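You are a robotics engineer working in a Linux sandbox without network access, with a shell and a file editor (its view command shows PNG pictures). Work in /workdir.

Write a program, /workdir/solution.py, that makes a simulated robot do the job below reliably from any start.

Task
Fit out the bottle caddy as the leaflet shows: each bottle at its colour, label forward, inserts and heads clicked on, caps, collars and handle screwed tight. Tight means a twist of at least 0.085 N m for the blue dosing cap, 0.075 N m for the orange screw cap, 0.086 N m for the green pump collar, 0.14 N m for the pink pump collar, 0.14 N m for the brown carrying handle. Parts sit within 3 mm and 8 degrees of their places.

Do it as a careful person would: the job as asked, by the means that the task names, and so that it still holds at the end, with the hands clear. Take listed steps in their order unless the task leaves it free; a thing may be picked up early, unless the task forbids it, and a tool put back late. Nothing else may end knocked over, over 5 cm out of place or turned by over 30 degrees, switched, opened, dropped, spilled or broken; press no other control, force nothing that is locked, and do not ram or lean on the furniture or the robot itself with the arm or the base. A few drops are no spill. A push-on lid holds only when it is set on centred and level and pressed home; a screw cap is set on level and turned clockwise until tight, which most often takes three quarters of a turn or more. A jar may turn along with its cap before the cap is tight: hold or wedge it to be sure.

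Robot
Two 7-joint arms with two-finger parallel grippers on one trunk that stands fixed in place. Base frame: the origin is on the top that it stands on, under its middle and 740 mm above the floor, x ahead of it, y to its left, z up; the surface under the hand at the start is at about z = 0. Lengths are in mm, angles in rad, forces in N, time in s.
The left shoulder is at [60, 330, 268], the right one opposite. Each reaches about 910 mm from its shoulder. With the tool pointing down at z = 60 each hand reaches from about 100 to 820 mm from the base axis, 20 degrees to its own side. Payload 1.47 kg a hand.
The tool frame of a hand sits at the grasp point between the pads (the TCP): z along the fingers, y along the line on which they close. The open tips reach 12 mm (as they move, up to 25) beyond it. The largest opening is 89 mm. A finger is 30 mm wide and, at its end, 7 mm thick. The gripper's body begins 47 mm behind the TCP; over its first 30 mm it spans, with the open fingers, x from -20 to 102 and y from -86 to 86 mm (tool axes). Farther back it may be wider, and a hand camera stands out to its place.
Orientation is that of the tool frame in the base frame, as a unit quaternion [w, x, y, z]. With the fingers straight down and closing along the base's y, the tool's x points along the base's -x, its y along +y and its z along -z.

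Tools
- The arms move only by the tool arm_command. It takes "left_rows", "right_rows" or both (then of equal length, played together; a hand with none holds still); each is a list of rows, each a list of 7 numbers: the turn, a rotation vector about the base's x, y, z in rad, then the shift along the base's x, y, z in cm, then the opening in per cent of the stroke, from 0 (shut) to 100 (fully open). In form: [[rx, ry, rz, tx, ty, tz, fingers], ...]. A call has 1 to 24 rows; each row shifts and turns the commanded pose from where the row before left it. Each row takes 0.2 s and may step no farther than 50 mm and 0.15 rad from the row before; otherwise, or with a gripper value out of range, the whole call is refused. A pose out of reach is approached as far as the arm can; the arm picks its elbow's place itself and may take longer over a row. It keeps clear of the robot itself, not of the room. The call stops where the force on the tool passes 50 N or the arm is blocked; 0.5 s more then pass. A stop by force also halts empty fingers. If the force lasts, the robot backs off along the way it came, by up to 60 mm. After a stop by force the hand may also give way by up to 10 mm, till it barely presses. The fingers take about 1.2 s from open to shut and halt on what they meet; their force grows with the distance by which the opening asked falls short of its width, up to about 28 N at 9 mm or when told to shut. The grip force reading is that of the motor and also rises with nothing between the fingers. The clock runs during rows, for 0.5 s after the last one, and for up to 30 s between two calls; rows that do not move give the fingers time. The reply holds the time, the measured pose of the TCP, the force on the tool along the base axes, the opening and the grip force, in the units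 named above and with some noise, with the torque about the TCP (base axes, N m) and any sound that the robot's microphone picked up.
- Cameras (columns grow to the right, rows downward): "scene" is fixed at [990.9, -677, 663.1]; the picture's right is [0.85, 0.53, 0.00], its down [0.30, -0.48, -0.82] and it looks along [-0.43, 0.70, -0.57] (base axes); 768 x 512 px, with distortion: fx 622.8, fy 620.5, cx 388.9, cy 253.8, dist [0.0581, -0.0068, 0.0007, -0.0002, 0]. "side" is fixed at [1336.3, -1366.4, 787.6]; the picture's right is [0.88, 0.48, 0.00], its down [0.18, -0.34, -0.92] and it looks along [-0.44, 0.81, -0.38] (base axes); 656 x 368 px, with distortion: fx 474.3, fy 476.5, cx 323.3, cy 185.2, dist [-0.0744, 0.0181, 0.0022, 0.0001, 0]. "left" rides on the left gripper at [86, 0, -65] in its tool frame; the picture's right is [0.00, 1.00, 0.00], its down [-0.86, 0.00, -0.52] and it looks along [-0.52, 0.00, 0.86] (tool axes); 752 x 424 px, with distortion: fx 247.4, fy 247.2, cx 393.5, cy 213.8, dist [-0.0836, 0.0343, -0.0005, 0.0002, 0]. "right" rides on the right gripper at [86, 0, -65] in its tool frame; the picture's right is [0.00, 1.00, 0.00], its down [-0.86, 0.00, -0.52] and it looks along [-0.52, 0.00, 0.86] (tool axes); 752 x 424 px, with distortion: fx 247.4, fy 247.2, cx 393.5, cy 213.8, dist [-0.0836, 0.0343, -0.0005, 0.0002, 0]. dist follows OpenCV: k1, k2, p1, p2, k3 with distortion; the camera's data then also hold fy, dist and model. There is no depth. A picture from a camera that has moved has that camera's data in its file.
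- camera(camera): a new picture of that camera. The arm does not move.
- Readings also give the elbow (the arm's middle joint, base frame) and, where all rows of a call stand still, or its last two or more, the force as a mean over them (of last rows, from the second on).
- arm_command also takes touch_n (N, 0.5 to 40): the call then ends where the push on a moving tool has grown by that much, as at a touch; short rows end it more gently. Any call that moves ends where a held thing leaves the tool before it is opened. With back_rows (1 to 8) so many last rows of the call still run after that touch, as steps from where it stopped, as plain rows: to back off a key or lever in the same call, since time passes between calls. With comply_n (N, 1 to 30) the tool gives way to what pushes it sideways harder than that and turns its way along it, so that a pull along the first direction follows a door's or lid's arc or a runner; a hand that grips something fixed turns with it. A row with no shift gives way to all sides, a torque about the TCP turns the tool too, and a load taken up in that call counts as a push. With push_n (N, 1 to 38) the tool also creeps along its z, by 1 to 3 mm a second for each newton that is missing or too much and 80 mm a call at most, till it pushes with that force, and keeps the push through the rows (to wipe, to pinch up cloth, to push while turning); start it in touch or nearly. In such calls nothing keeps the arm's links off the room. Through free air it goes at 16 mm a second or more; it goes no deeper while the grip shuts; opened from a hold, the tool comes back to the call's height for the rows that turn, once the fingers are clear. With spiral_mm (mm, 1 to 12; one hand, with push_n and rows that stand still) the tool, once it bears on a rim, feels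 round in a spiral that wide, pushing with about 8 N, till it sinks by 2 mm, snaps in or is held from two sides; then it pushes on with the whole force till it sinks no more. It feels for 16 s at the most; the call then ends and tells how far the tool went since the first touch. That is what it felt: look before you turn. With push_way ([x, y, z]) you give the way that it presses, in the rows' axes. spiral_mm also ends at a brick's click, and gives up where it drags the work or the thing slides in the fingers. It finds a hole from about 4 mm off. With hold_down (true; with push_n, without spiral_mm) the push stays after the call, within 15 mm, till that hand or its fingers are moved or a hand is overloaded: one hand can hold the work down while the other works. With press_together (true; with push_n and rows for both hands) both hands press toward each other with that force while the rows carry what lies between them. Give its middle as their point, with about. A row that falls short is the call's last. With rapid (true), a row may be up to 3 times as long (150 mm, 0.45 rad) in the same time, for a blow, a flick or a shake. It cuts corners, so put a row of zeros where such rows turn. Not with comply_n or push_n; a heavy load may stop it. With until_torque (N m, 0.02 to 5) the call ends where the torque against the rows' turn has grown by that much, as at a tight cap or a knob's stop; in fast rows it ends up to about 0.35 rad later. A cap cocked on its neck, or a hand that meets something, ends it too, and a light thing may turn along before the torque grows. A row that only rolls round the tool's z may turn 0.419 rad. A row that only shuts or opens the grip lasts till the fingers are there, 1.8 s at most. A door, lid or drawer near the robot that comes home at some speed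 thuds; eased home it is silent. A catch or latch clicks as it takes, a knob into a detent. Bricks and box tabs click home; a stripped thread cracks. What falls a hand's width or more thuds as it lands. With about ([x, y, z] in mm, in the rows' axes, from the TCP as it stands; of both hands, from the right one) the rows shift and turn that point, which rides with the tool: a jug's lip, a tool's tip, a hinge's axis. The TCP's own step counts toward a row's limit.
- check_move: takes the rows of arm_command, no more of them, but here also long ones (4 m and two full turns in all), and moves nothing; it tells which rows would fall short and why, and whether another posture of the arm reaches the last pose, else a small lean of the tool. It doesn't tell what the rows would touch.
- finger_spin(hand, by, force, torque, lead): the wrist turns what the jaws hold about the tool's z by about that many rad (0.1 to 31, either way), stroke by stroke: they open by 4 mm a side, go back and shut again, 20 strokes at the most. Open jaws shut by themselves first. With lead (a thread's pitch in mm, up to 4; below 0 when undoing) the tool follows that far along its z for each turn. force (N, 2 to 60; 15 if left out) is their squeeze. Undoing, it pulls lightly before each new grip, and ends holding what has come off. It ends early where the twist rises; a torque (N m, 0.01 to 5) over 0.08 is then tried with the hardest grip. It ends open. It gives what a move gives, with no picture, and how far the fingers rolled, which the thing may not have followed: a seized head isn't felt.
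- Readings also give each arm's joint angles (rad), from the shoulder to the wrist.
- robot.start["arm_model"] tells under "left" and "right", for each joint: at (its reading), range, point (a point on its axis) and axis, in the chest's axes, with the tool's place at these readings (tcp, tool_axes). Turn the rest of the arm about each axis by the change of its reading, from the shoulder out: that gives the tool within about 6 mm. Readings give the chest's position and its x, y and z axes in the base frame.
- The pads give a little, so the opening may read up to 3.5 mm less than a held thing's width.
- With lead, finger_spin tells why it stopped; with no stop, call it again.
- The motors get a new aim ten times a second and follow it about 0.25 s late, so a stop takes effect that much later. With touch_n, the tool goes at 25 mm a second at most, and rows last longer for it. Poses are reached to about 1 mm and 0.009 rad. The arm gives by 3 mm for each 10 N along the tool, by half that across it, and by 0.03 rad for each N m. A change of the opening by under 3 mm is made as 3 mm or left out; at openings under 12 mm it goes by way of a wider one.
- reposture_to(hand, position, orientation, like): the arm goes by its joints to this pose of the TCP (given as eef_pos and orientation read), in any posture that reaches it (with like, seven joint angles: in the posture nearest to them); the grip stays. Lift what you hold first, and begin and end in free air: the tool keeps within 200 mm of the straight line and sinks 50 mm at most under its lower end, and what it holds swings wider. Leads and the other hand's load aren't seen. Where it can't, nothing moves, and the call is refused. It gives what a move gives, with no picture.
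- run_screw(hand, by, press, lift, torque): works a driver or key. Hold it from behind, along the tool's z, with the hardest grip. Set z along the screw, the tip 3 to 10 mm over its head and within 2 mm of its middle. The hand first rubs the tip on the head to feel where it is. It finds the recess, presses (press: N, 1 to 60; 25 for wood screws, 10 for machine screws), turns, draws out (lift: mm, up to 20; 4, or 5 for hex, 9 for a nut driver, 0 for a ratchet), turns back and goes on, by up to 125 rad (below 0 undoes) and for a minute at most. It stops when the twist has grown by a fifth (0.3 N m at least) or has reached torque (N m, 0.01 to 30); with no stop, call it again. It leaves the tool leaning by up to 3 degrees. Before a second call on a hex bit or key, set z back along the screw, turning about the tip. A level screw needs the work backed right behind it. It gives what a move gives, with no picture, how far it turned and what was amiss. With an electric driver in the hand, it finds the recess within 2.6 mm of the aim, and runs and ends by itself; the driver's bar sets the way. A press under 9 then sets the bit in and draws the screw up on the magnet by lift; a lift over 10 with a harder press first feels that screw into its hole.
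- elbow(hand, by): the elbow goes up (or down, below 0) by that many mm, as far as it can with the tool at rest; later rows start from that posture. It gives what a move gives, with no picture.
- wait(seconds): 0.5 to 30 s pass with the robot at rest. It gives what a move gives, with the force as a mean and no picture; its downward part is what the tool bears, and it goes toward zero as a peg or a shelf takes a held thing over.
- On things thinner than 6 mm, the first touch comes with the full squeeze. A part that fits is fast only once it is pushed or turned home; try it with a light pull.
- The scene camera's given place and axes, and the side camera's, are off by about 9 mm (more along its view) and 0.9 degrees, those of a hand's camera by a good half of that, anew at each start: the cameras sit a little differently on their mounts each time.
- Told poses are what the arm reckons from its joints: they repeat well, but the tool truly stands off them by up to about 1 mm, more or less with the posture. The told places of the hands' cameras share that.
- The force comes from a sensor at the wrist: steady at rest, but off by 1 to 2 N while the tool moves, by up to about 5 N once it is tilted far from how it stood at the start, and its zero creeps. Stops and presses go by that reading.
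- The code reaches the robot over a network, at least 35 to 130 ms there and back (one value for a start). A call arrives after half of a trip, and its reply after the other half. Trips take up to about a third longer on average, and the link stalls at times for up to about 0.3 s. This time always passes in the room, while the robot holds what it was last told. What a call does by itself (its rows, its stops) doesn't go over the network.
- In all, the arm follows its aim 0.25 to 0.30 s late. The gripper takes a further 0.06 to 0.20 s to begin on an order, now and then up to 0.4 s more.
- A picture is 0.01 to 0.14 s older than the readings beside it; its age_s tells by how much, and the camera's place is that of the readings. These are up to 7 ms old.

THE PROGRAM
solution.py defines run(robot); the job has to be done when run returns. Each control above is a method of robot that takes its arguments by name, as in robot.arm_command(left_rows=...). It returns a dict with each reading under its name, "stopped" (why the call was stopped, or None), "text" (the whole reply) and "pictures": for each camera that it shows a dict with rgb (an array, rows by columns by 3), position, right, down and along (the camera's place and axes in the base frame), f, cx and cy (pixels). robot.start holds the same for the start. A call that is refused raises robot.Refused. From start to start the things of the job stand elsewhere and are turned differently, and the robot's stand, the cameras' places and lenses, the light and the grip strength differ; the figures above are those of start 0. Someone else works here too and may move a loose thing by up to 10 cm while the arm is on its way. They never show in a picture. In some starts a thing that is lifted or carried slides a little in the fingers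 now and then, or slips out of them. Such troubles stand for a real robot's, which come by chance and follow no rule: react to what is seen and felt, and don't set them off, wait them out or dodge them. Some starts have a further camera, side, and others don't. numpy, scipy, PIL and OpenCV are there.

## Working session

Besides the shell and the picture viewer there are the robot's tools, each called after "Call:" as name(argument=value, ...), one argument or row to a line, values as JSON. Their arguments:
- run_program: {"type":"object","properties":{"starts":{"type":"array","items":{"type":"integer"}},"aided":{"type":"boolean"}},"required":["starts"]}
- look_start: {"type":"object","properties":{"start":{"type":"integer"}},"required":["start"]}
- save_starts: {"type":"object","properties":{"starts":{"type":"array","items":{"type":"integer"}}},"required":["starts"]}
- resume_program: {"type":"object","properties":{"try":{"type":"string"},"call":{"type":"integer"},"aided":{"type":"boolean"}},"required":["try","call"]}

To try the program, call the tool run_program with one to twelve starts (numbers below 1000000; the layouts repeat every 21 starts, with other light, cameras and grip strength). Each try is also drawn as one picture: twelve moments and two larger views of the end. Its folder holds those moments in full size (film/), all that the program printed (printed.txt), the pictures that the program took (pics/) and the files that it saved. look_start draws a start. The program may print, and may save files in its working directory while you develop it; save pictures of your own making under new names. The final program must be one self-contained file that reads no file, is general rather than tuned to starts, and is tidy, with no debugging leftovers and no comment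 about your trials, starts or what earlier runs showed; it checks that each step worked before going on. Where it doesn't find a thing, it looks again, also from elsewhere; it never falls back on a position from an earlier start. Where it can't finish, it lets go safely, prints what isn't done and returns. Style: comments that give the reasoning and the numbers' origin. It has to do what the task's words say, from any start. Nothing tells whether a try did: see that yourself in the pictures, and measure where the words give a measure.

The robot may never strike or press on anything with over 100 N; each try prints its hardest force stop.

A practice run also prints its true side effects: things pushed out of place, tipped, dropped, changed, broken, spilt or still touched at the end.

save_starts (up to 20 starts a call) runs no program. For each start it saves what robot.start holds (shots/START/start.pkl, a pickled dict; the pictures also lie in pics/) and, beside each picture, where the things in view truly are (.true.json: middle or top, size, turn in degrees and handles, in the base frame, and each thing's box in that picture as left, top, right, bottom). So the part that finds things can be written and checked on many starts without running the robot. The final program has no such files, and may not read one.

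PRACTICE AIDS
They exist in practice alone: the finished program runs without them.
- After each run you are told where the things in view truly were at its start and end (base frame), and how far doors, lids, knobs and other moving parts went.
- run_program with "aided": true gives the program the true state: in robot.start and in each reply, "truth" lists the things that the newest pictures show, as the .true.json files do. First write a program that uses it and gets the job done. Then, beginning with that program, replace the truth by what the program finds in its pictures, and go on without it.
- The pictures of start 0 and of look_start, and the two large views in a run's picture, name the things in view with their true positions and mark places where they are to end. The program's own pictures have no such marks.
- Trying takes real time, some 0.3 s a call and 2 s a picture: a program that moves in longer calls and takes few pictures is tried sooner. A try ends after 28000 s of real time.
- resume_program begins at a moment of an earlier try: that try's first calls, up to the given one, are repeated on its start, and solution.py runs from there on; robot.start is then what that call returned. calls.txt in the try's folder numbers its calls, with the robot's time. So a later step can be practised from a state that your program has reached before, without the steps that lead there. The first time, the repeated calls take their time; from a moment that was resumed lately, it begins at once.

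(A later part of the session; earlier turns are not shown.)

View /tmp/p171.png

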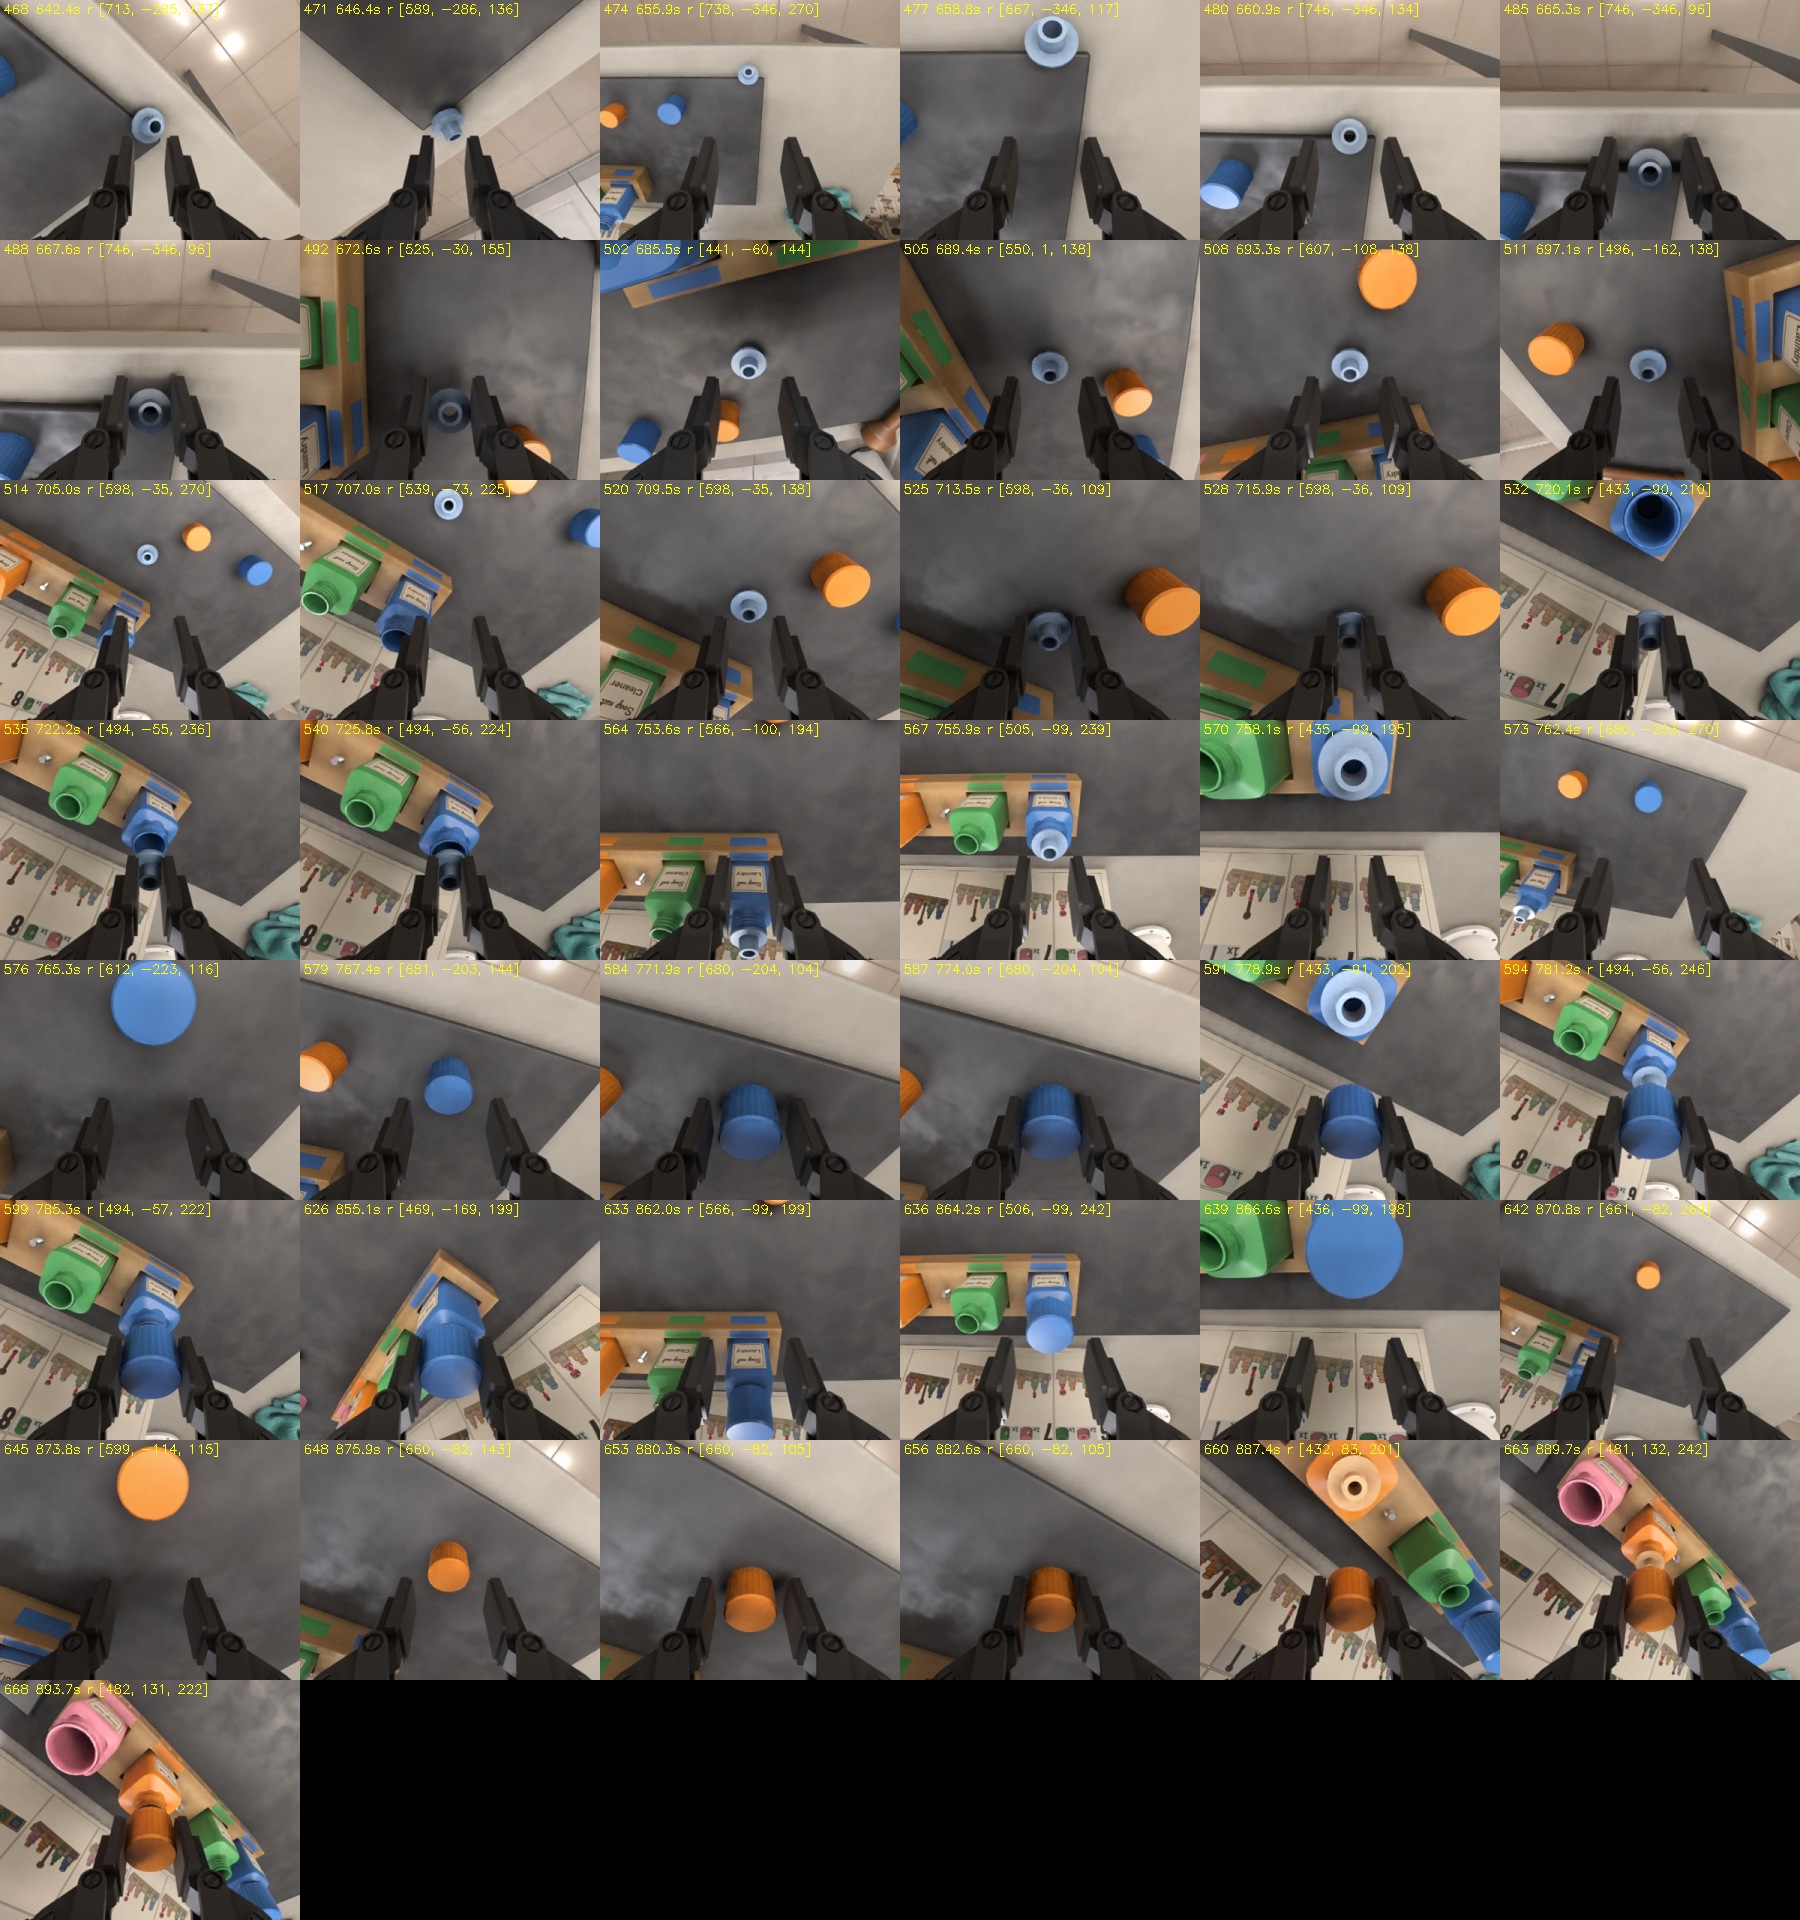

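View /tmp/p176.png

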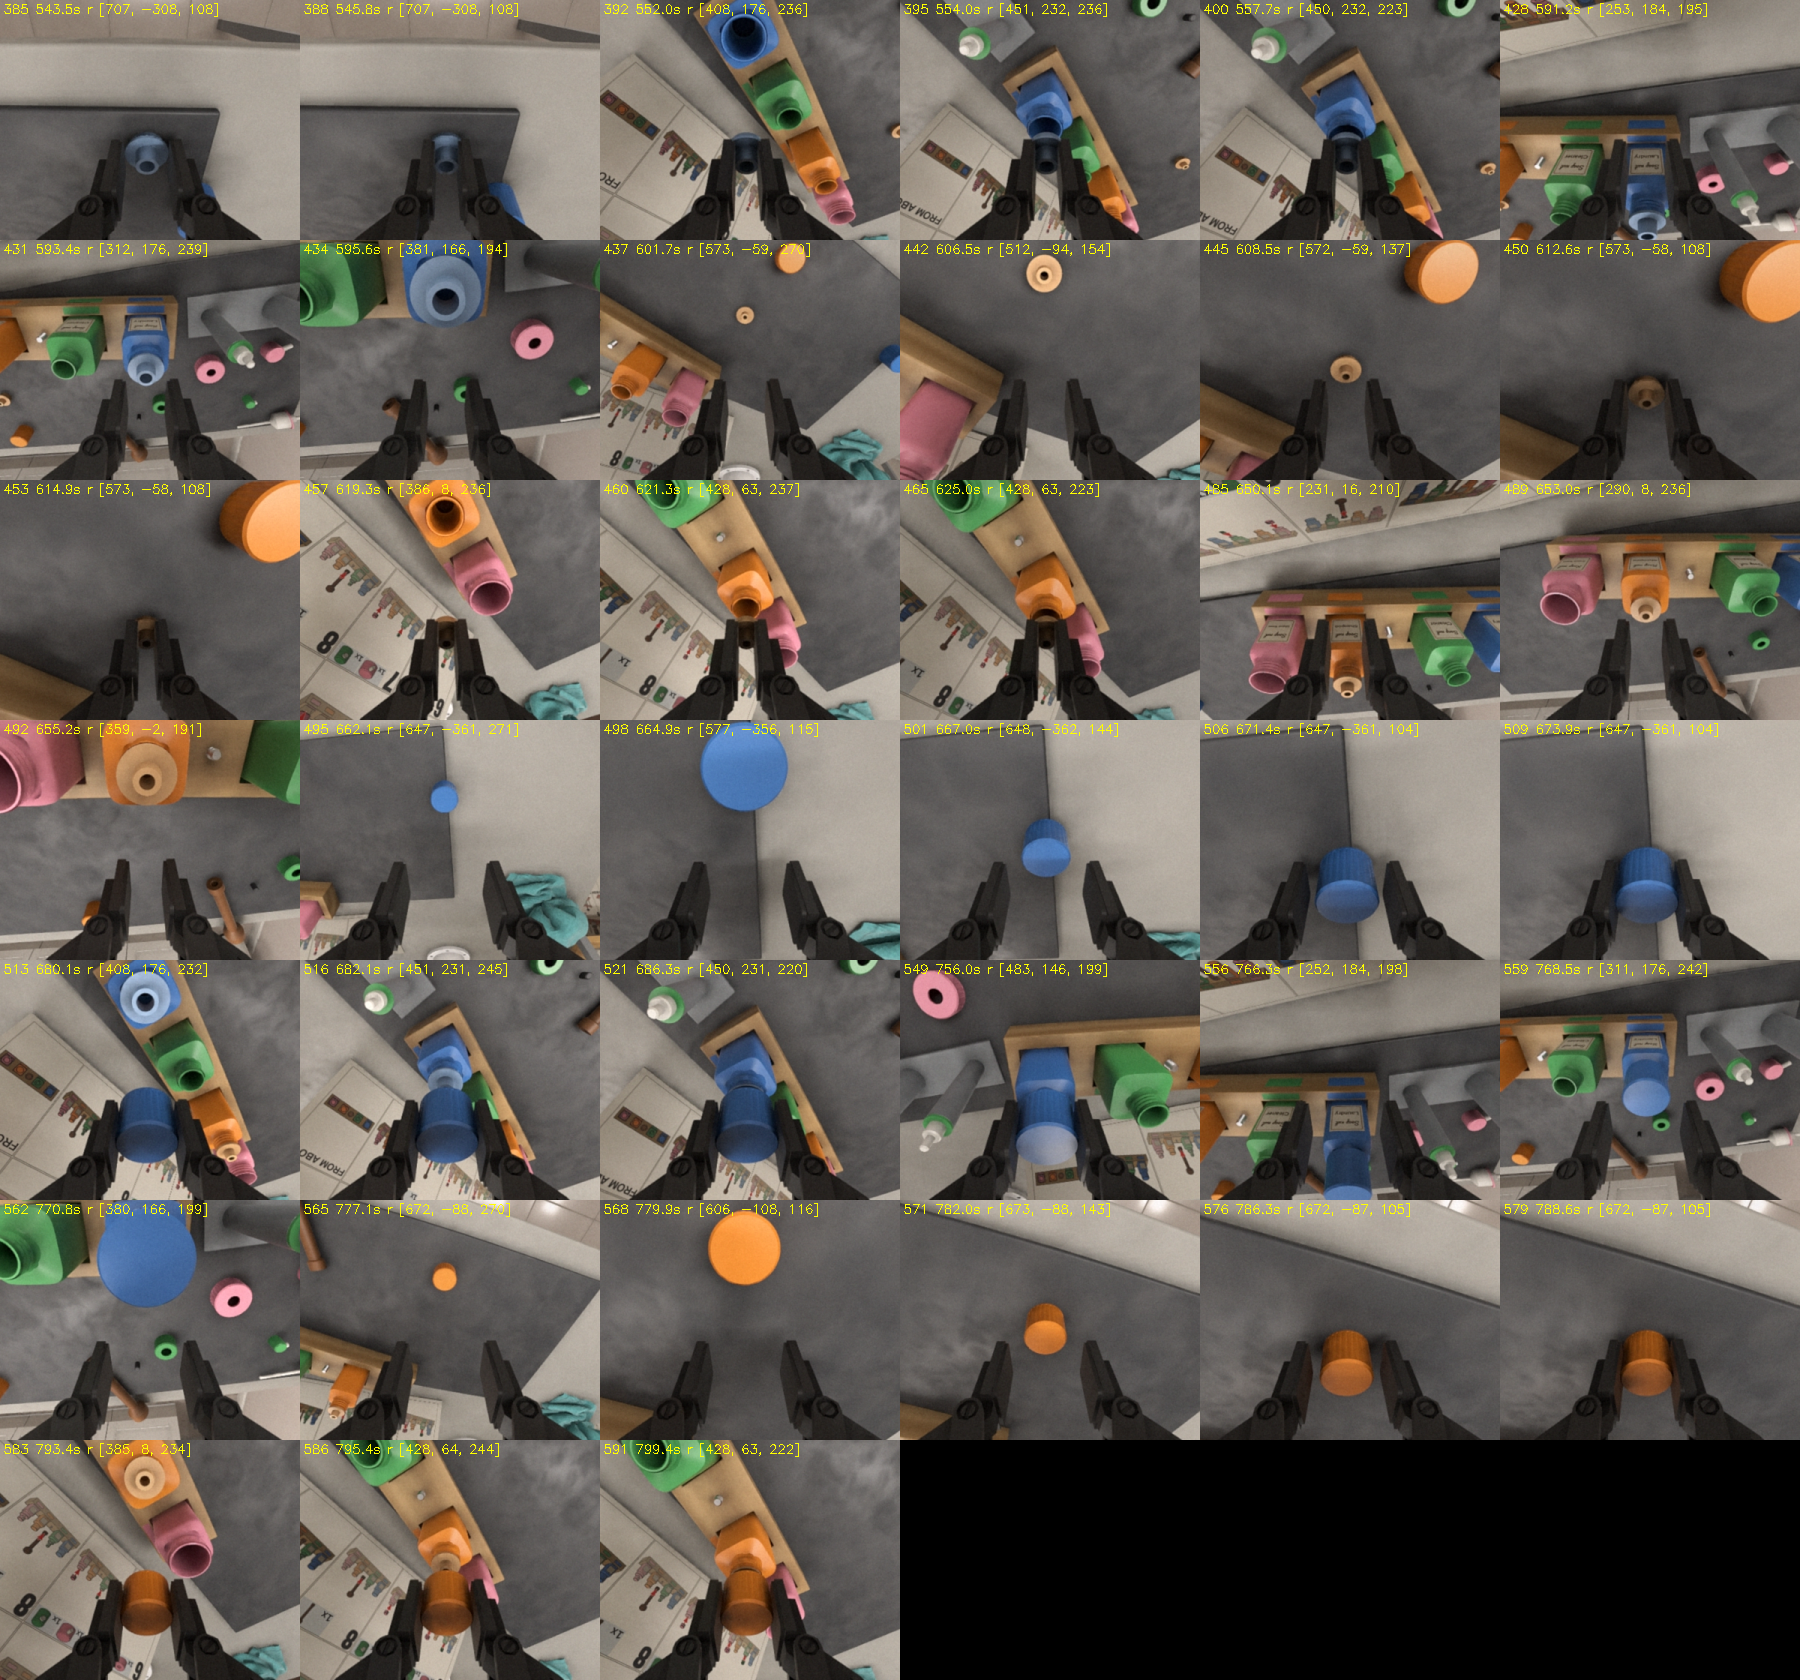

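```bash
cd /workdir; grep -n "has slipped" -B14 -A4 solution.py | sed -n 1,90p; python dev/sheet.py 052_start176 255 440 8 230 150 0 650 400; cp /tmp/a.png /tmp/s176.png; python dev/sheet.py 052_start168 130 520 10 185 150 0 650 400; cp /tmp/a.png /tmp/s168.png
```

```text
1164-        for shift in range(0, 200, 30):
1165-            drawn = self.cleared(pose.shifted(unit(radial) * math.copysign(shift, 450 - norm(radial))), terrain)
1166-            if self.reaches(drawn, terrain, 100):
1167-                return drawn
1168-        return None
1169-
1170-    def effort(self, pose):
1171-        """Ranks poses: it is easiest with the wrist (250 mm up the tool) 430 mm from the shoulder,
1172-        rolled to the middle of its range, and not straightened by fingers that point outward."""
1173-        reach = flat(pose(-250 * Z) - self.shoulder)
1174-        return (((norm(reach) - 430) / 110) ** 2 + (self.roll(pose) / 1.8) ** 2
1175-                + 10 * max(0.0, unit(reach) @ pose.axis) ** 2)
1176-
1177-    def cloud(self):
1178:        """Points all over the gripper and its load, in the tool frame. A load that has slipped may
1179-        stand out by its whole length in any direction."""
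1180-        points = gripper_points(round(max(self.asked, self.opening)))
1181-        if self.load is None:
1182-            return points
--
1210-            rows = [[*rotvec(b.R @ a.R.T), *((b.p - a.p) / 10), min(100.0, self.asked / STROKE * 100)]
1211-                    for a, b in zip([self.aim] + batch, batch)]
1212-            reply = self.link.call("arm_command", **options,
1213-                                   **{f"{self.name}_rows": [[float(v) for v in row] for row in rows]})
1214-            problem = reply["stopped"] or ("out of reach" if "out of reach" in reply["text"] else None)
1215-            self.aim = self.pose if problem else batch[-1]
1216-            self.check_load(reply)
1217-            if problem and not (options and "asked" in problem):
1218-                raise Trouble(f"the {self.name} arm stopped: {problem}")
1219-            if problem:
1220-                return True
1221-        return False
1222-
1223-    def check_load(self, reply):
1224:        """A load that lets the fingers close further has slipped: out of them, or to some other place in them."""
1225-        if self.hold is not None and (self.opening < max(EMPTY, self.load_width - 5)
1226-                                      or "left the tool" in str(reply["stopped"])):
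1227-            self.hold = None
1228:            raise Trouble(f"the {self.load.name} has slipped")
1229-
1230-    def move(self, *goals, step=ROW_MM):
1231-        """A move through free air."""
1232-        self.play(self.path(goals, step))
32
70
```

View /tmp/s176.png

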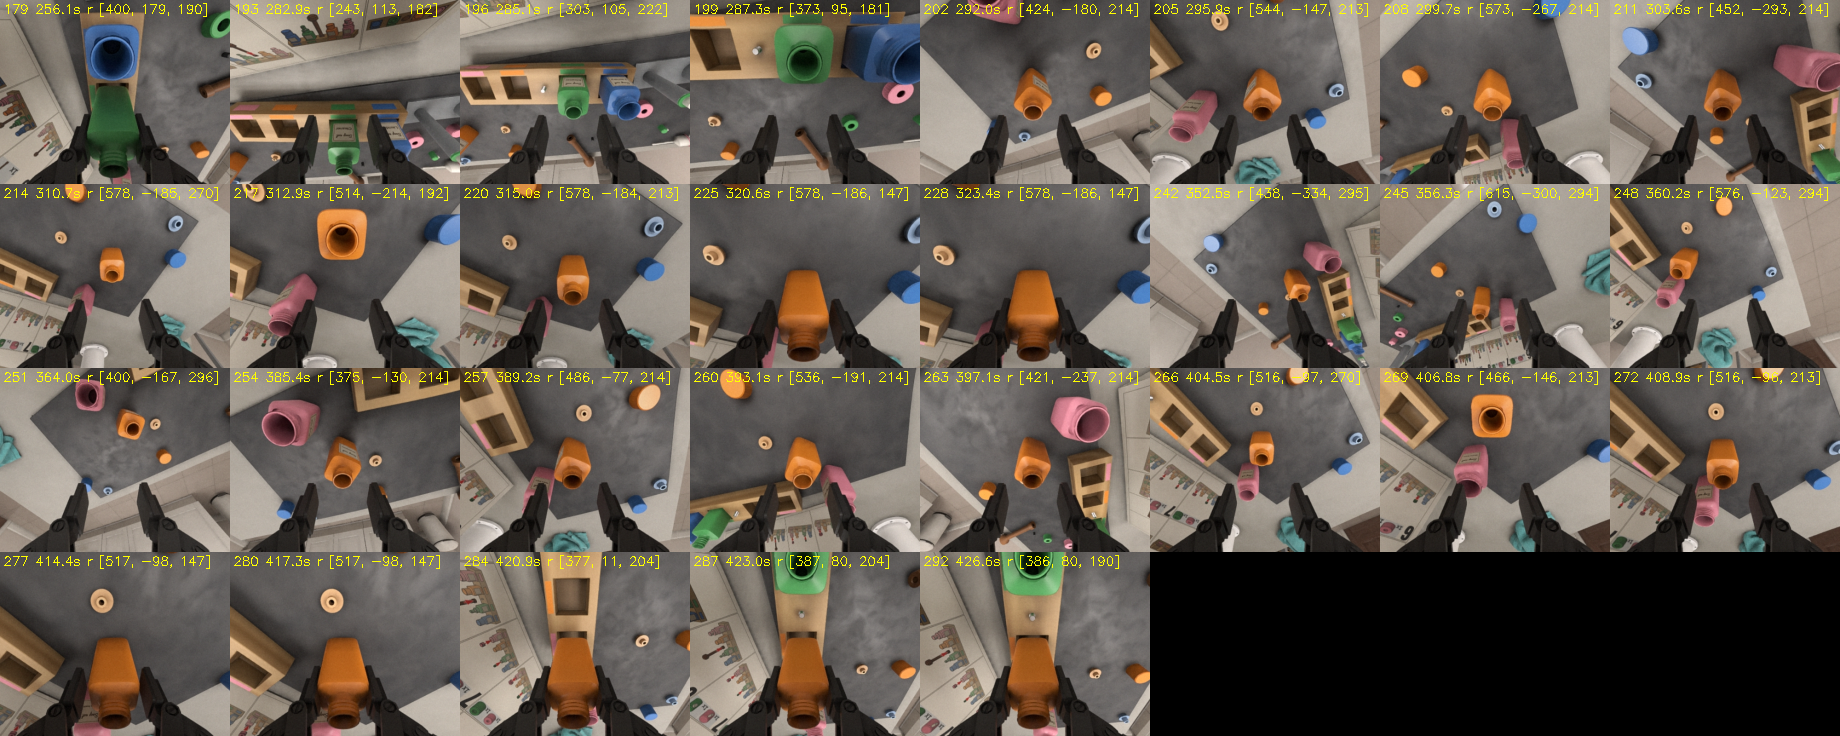

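View /tmp/s168.png

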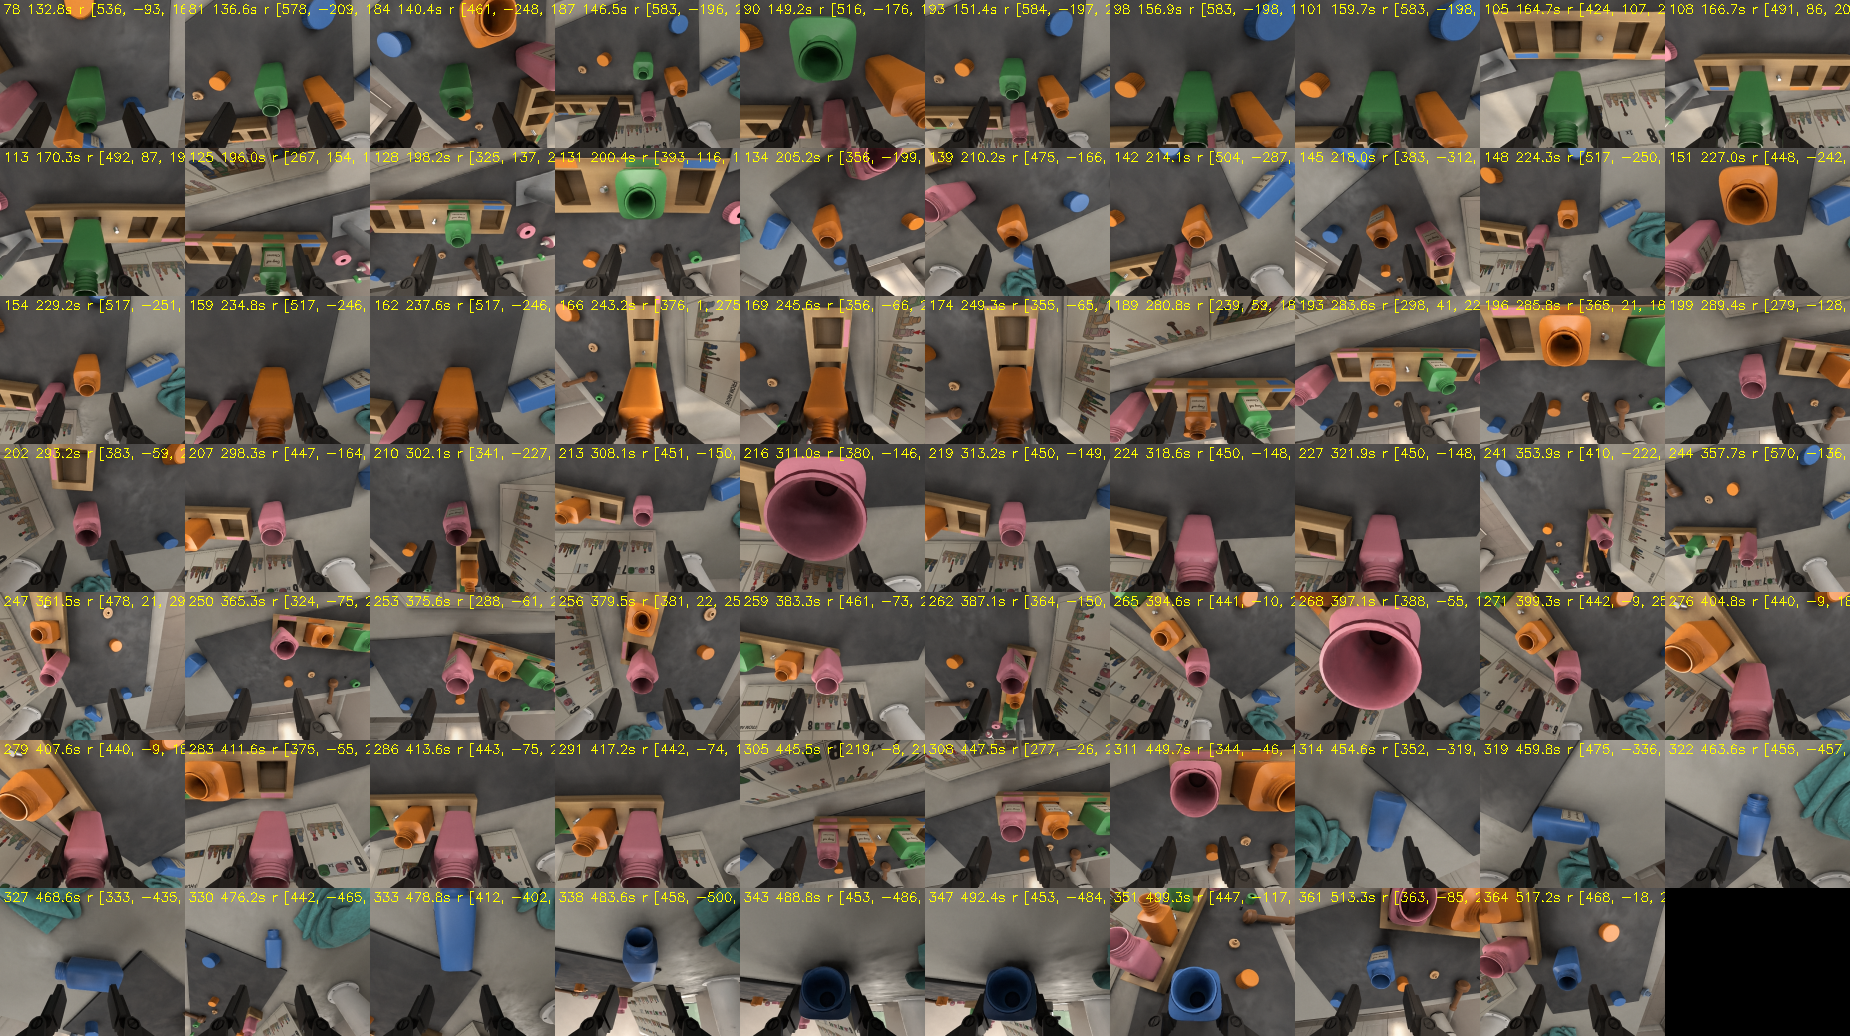

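```bash
cd /workdir; md5sum solution.py runs/052_start176/solution.py; grep -n -i -E "open\(|pickle|imwrite|truth|\.load\(|json|trial|start [0-9]|run [0-9]|debug|TODO" solution.py; echo ---; grep -n "^import\|^from" solution.py; awk 'length>120' solution.py | wc -l; echo ---; grep -n "until_torque" -B32 -A22 solution.py | sed -n 1,130p
```

```text
98914367e97535e7234de0af5e04e332  solution.py
98914367e97535e7234de0af5e04e332  runs/052_start176/solution.py
2301:            while todo := [part for part in world.parts.values() if part.kind == kind and part not in world.fitted]:
2303:                self.do(min(todo, key=lambda part: PI if part.pose is None else round(part.pose.tilt, 0)))
---
7:import collections
8:import contextlib
9:import copy
10:import functools
11:import itertools
12:import math
14:import cv2
15:import numpy as np
16:from scipy import ndimage
17:from scipy.spatial import ConvexHull
18:from scipy.spatial.transform import Rotation
0
---
2008-        drift = flat(hand.pose.p - start) - flat(push) / 3      # sideways the arm resists with 3 N a millimetre
2009-        snapped = snaps([hand.aim.shifted(-1.5 * Z - 0.5 * outward - 0.6 * drift)])
2010-    # A part that has jammed comes free when the push wanders a little.
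2011-    snapped = snapped or snaps([hand.aim.shifted(radius * toward(k)) for k, radius in enumerate([1] + [2] * 12 + [0])])
2012-    return snaps(hand.path([hand.pose], 3)) or snapped
2013-
2014-
2015-def press_on_top(hand, world, part):
2016-    """Presses a part home with the shut tips."""
2017-    top = Pose(hand.aim.R, part.pose(Z * (part.shape.height + tip_reach(0))))
2018-    hand.grip(0)
2019-    hand.travel(top, world.terrain())
2020-    hand.approach(top.shifted(4 * Z))
2021-    hand.feel(top.shifted(-5 * Z), 2, 0.7)
2022-    part.clicked = press(hand, HARDEST_PUSH)
2023-    hand.move(hand.aim @ BACK_OFF, step=10)
2024-    hand.grip(40)
2025-
2026-
2027-def screw(hand, world, part):
2028-    """Turns the part clockwise, stroke by stroke, until the twist stops the arm at 1.7 times what
2029-    is asked for. Should the fingers slip before that, 1.3 times will do."""
2030-    terrain = world.terrain(part, *world.stack(part))
2031-    lead, most_turn = (1.25, 90) if part.kind == "handle" else (3.0, 30)     # threads' pitch, and twice their length
2032-    goal, least = 1.7 * TIGHT[part.name], 1.3 * TIGHT[part.name]
2033-    axis, zero, turned, snug = part.pose.p, hand.twist, 0.0, False
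2034-    while turned < most_turn:
2035-        if hand.opening < hand.span - 5:
2036-            raise Trouble(f"the fingers have lost the {part.name}")
2037-        # The twist builds up over the last half radian and the arm stops late, so that is done slowly.
2038-        step = 0.025 if snug else ROW_RAD
2039-        if poses := hand.rolling(axis, -step, lead, terrain):
2040:            stopped = hand.play(poses, until_torque=max(0.03, goal - (hand.twist - zero)) if snug else 0.06)
2041-            if snug and (stopped or (len(poses) == 24 and hand.twist - zero > least)):
2042-                return
2043-            turned += 0.5 if stopped else step * len(poses)
2044-            snug = stopped or hand.twist - zero > 0.05
2045-            continue
2046-        level = hand.pose.p[2]
2047-        hand.play([hand.aim.at_height(level)])
2048-        hand.grip(hand.opening + 9)
2049-        hand.move(Pose(pointing_down(heading(hand.aim.R[:, 0])), [*axis[:2], level]))
2050-        while poses := hand.rolling(axis, ROW_RAD, 0, terrain):
2051-            hand.play(poses)
2052-        zero, turned = hand.twist, turned + 0.5
2053-        hand.grip(0)
2054-        hand.play([hand.aim.shifted(-Z)])      # 2 N keep it on its thread
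2055-    raise Trouble(f"the {part.name} does not come tight")
2056-
2057-
2058-def square_bottle(hand, world, part):
2059-    """Tightening wrings the bottle by up to 9 degrees in its pocket: turns it back by its cap.
2060-    That takes 0.01 N m; at 0.04 the bottle has met its pocket, and more would undo the cap."""
2061-    bottle, back = world.stack(part)[0], 0.12
2062-    for _ in range(3):
2063-        met = hand.play([hand.aim.turned(Z * angle, part.pose.p) for angle in np.linspace(0, back, 9)[1:]],
2064:                        until_torque=0.04)
2065-        bottle.pose = bottle.pose.spun(-world.misfit(bottle)[3])
2066-        world.refit_bottle(bottle, [hand.look()])
2067-        back = -world.misfit(bottle)[3]
2068-        if abs(back) < 0.04 or met:
2069-            break
2070-
2071-
2072-def look_over(hand, world, part):
2073-    """Looks at a part on its seat from the tags' side, where labels and nozzles are, and returns
2074-    how far it is from home."""
2075-    terrain, seat = world.terrain(), world.seat(part)
2076-    side = heading(seat.p - hand.shoulder)
2077-    side += np.clip(wrap(heading(seat.R[:, 0]) - side), -2.4, 2.4)
2078-    above = Pose(pointing_down(side), part.pose(Z * part.shape.height))
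2079-    views = look_from(hand, terrain, [above.shifted(60 * toward(side)), above, camera_above(above)])
2080-    world.refit_seat(part, views)
2081-    world.refit(part, views, standing=part.kind == "bottle")
2082-    if part.find_front(views, world.things(part), trust=1.0):
2083-        world.refit(part, views, standing=part.kind == "bottle")
2084-    return world.misfit(part)
2085-
2086-
```

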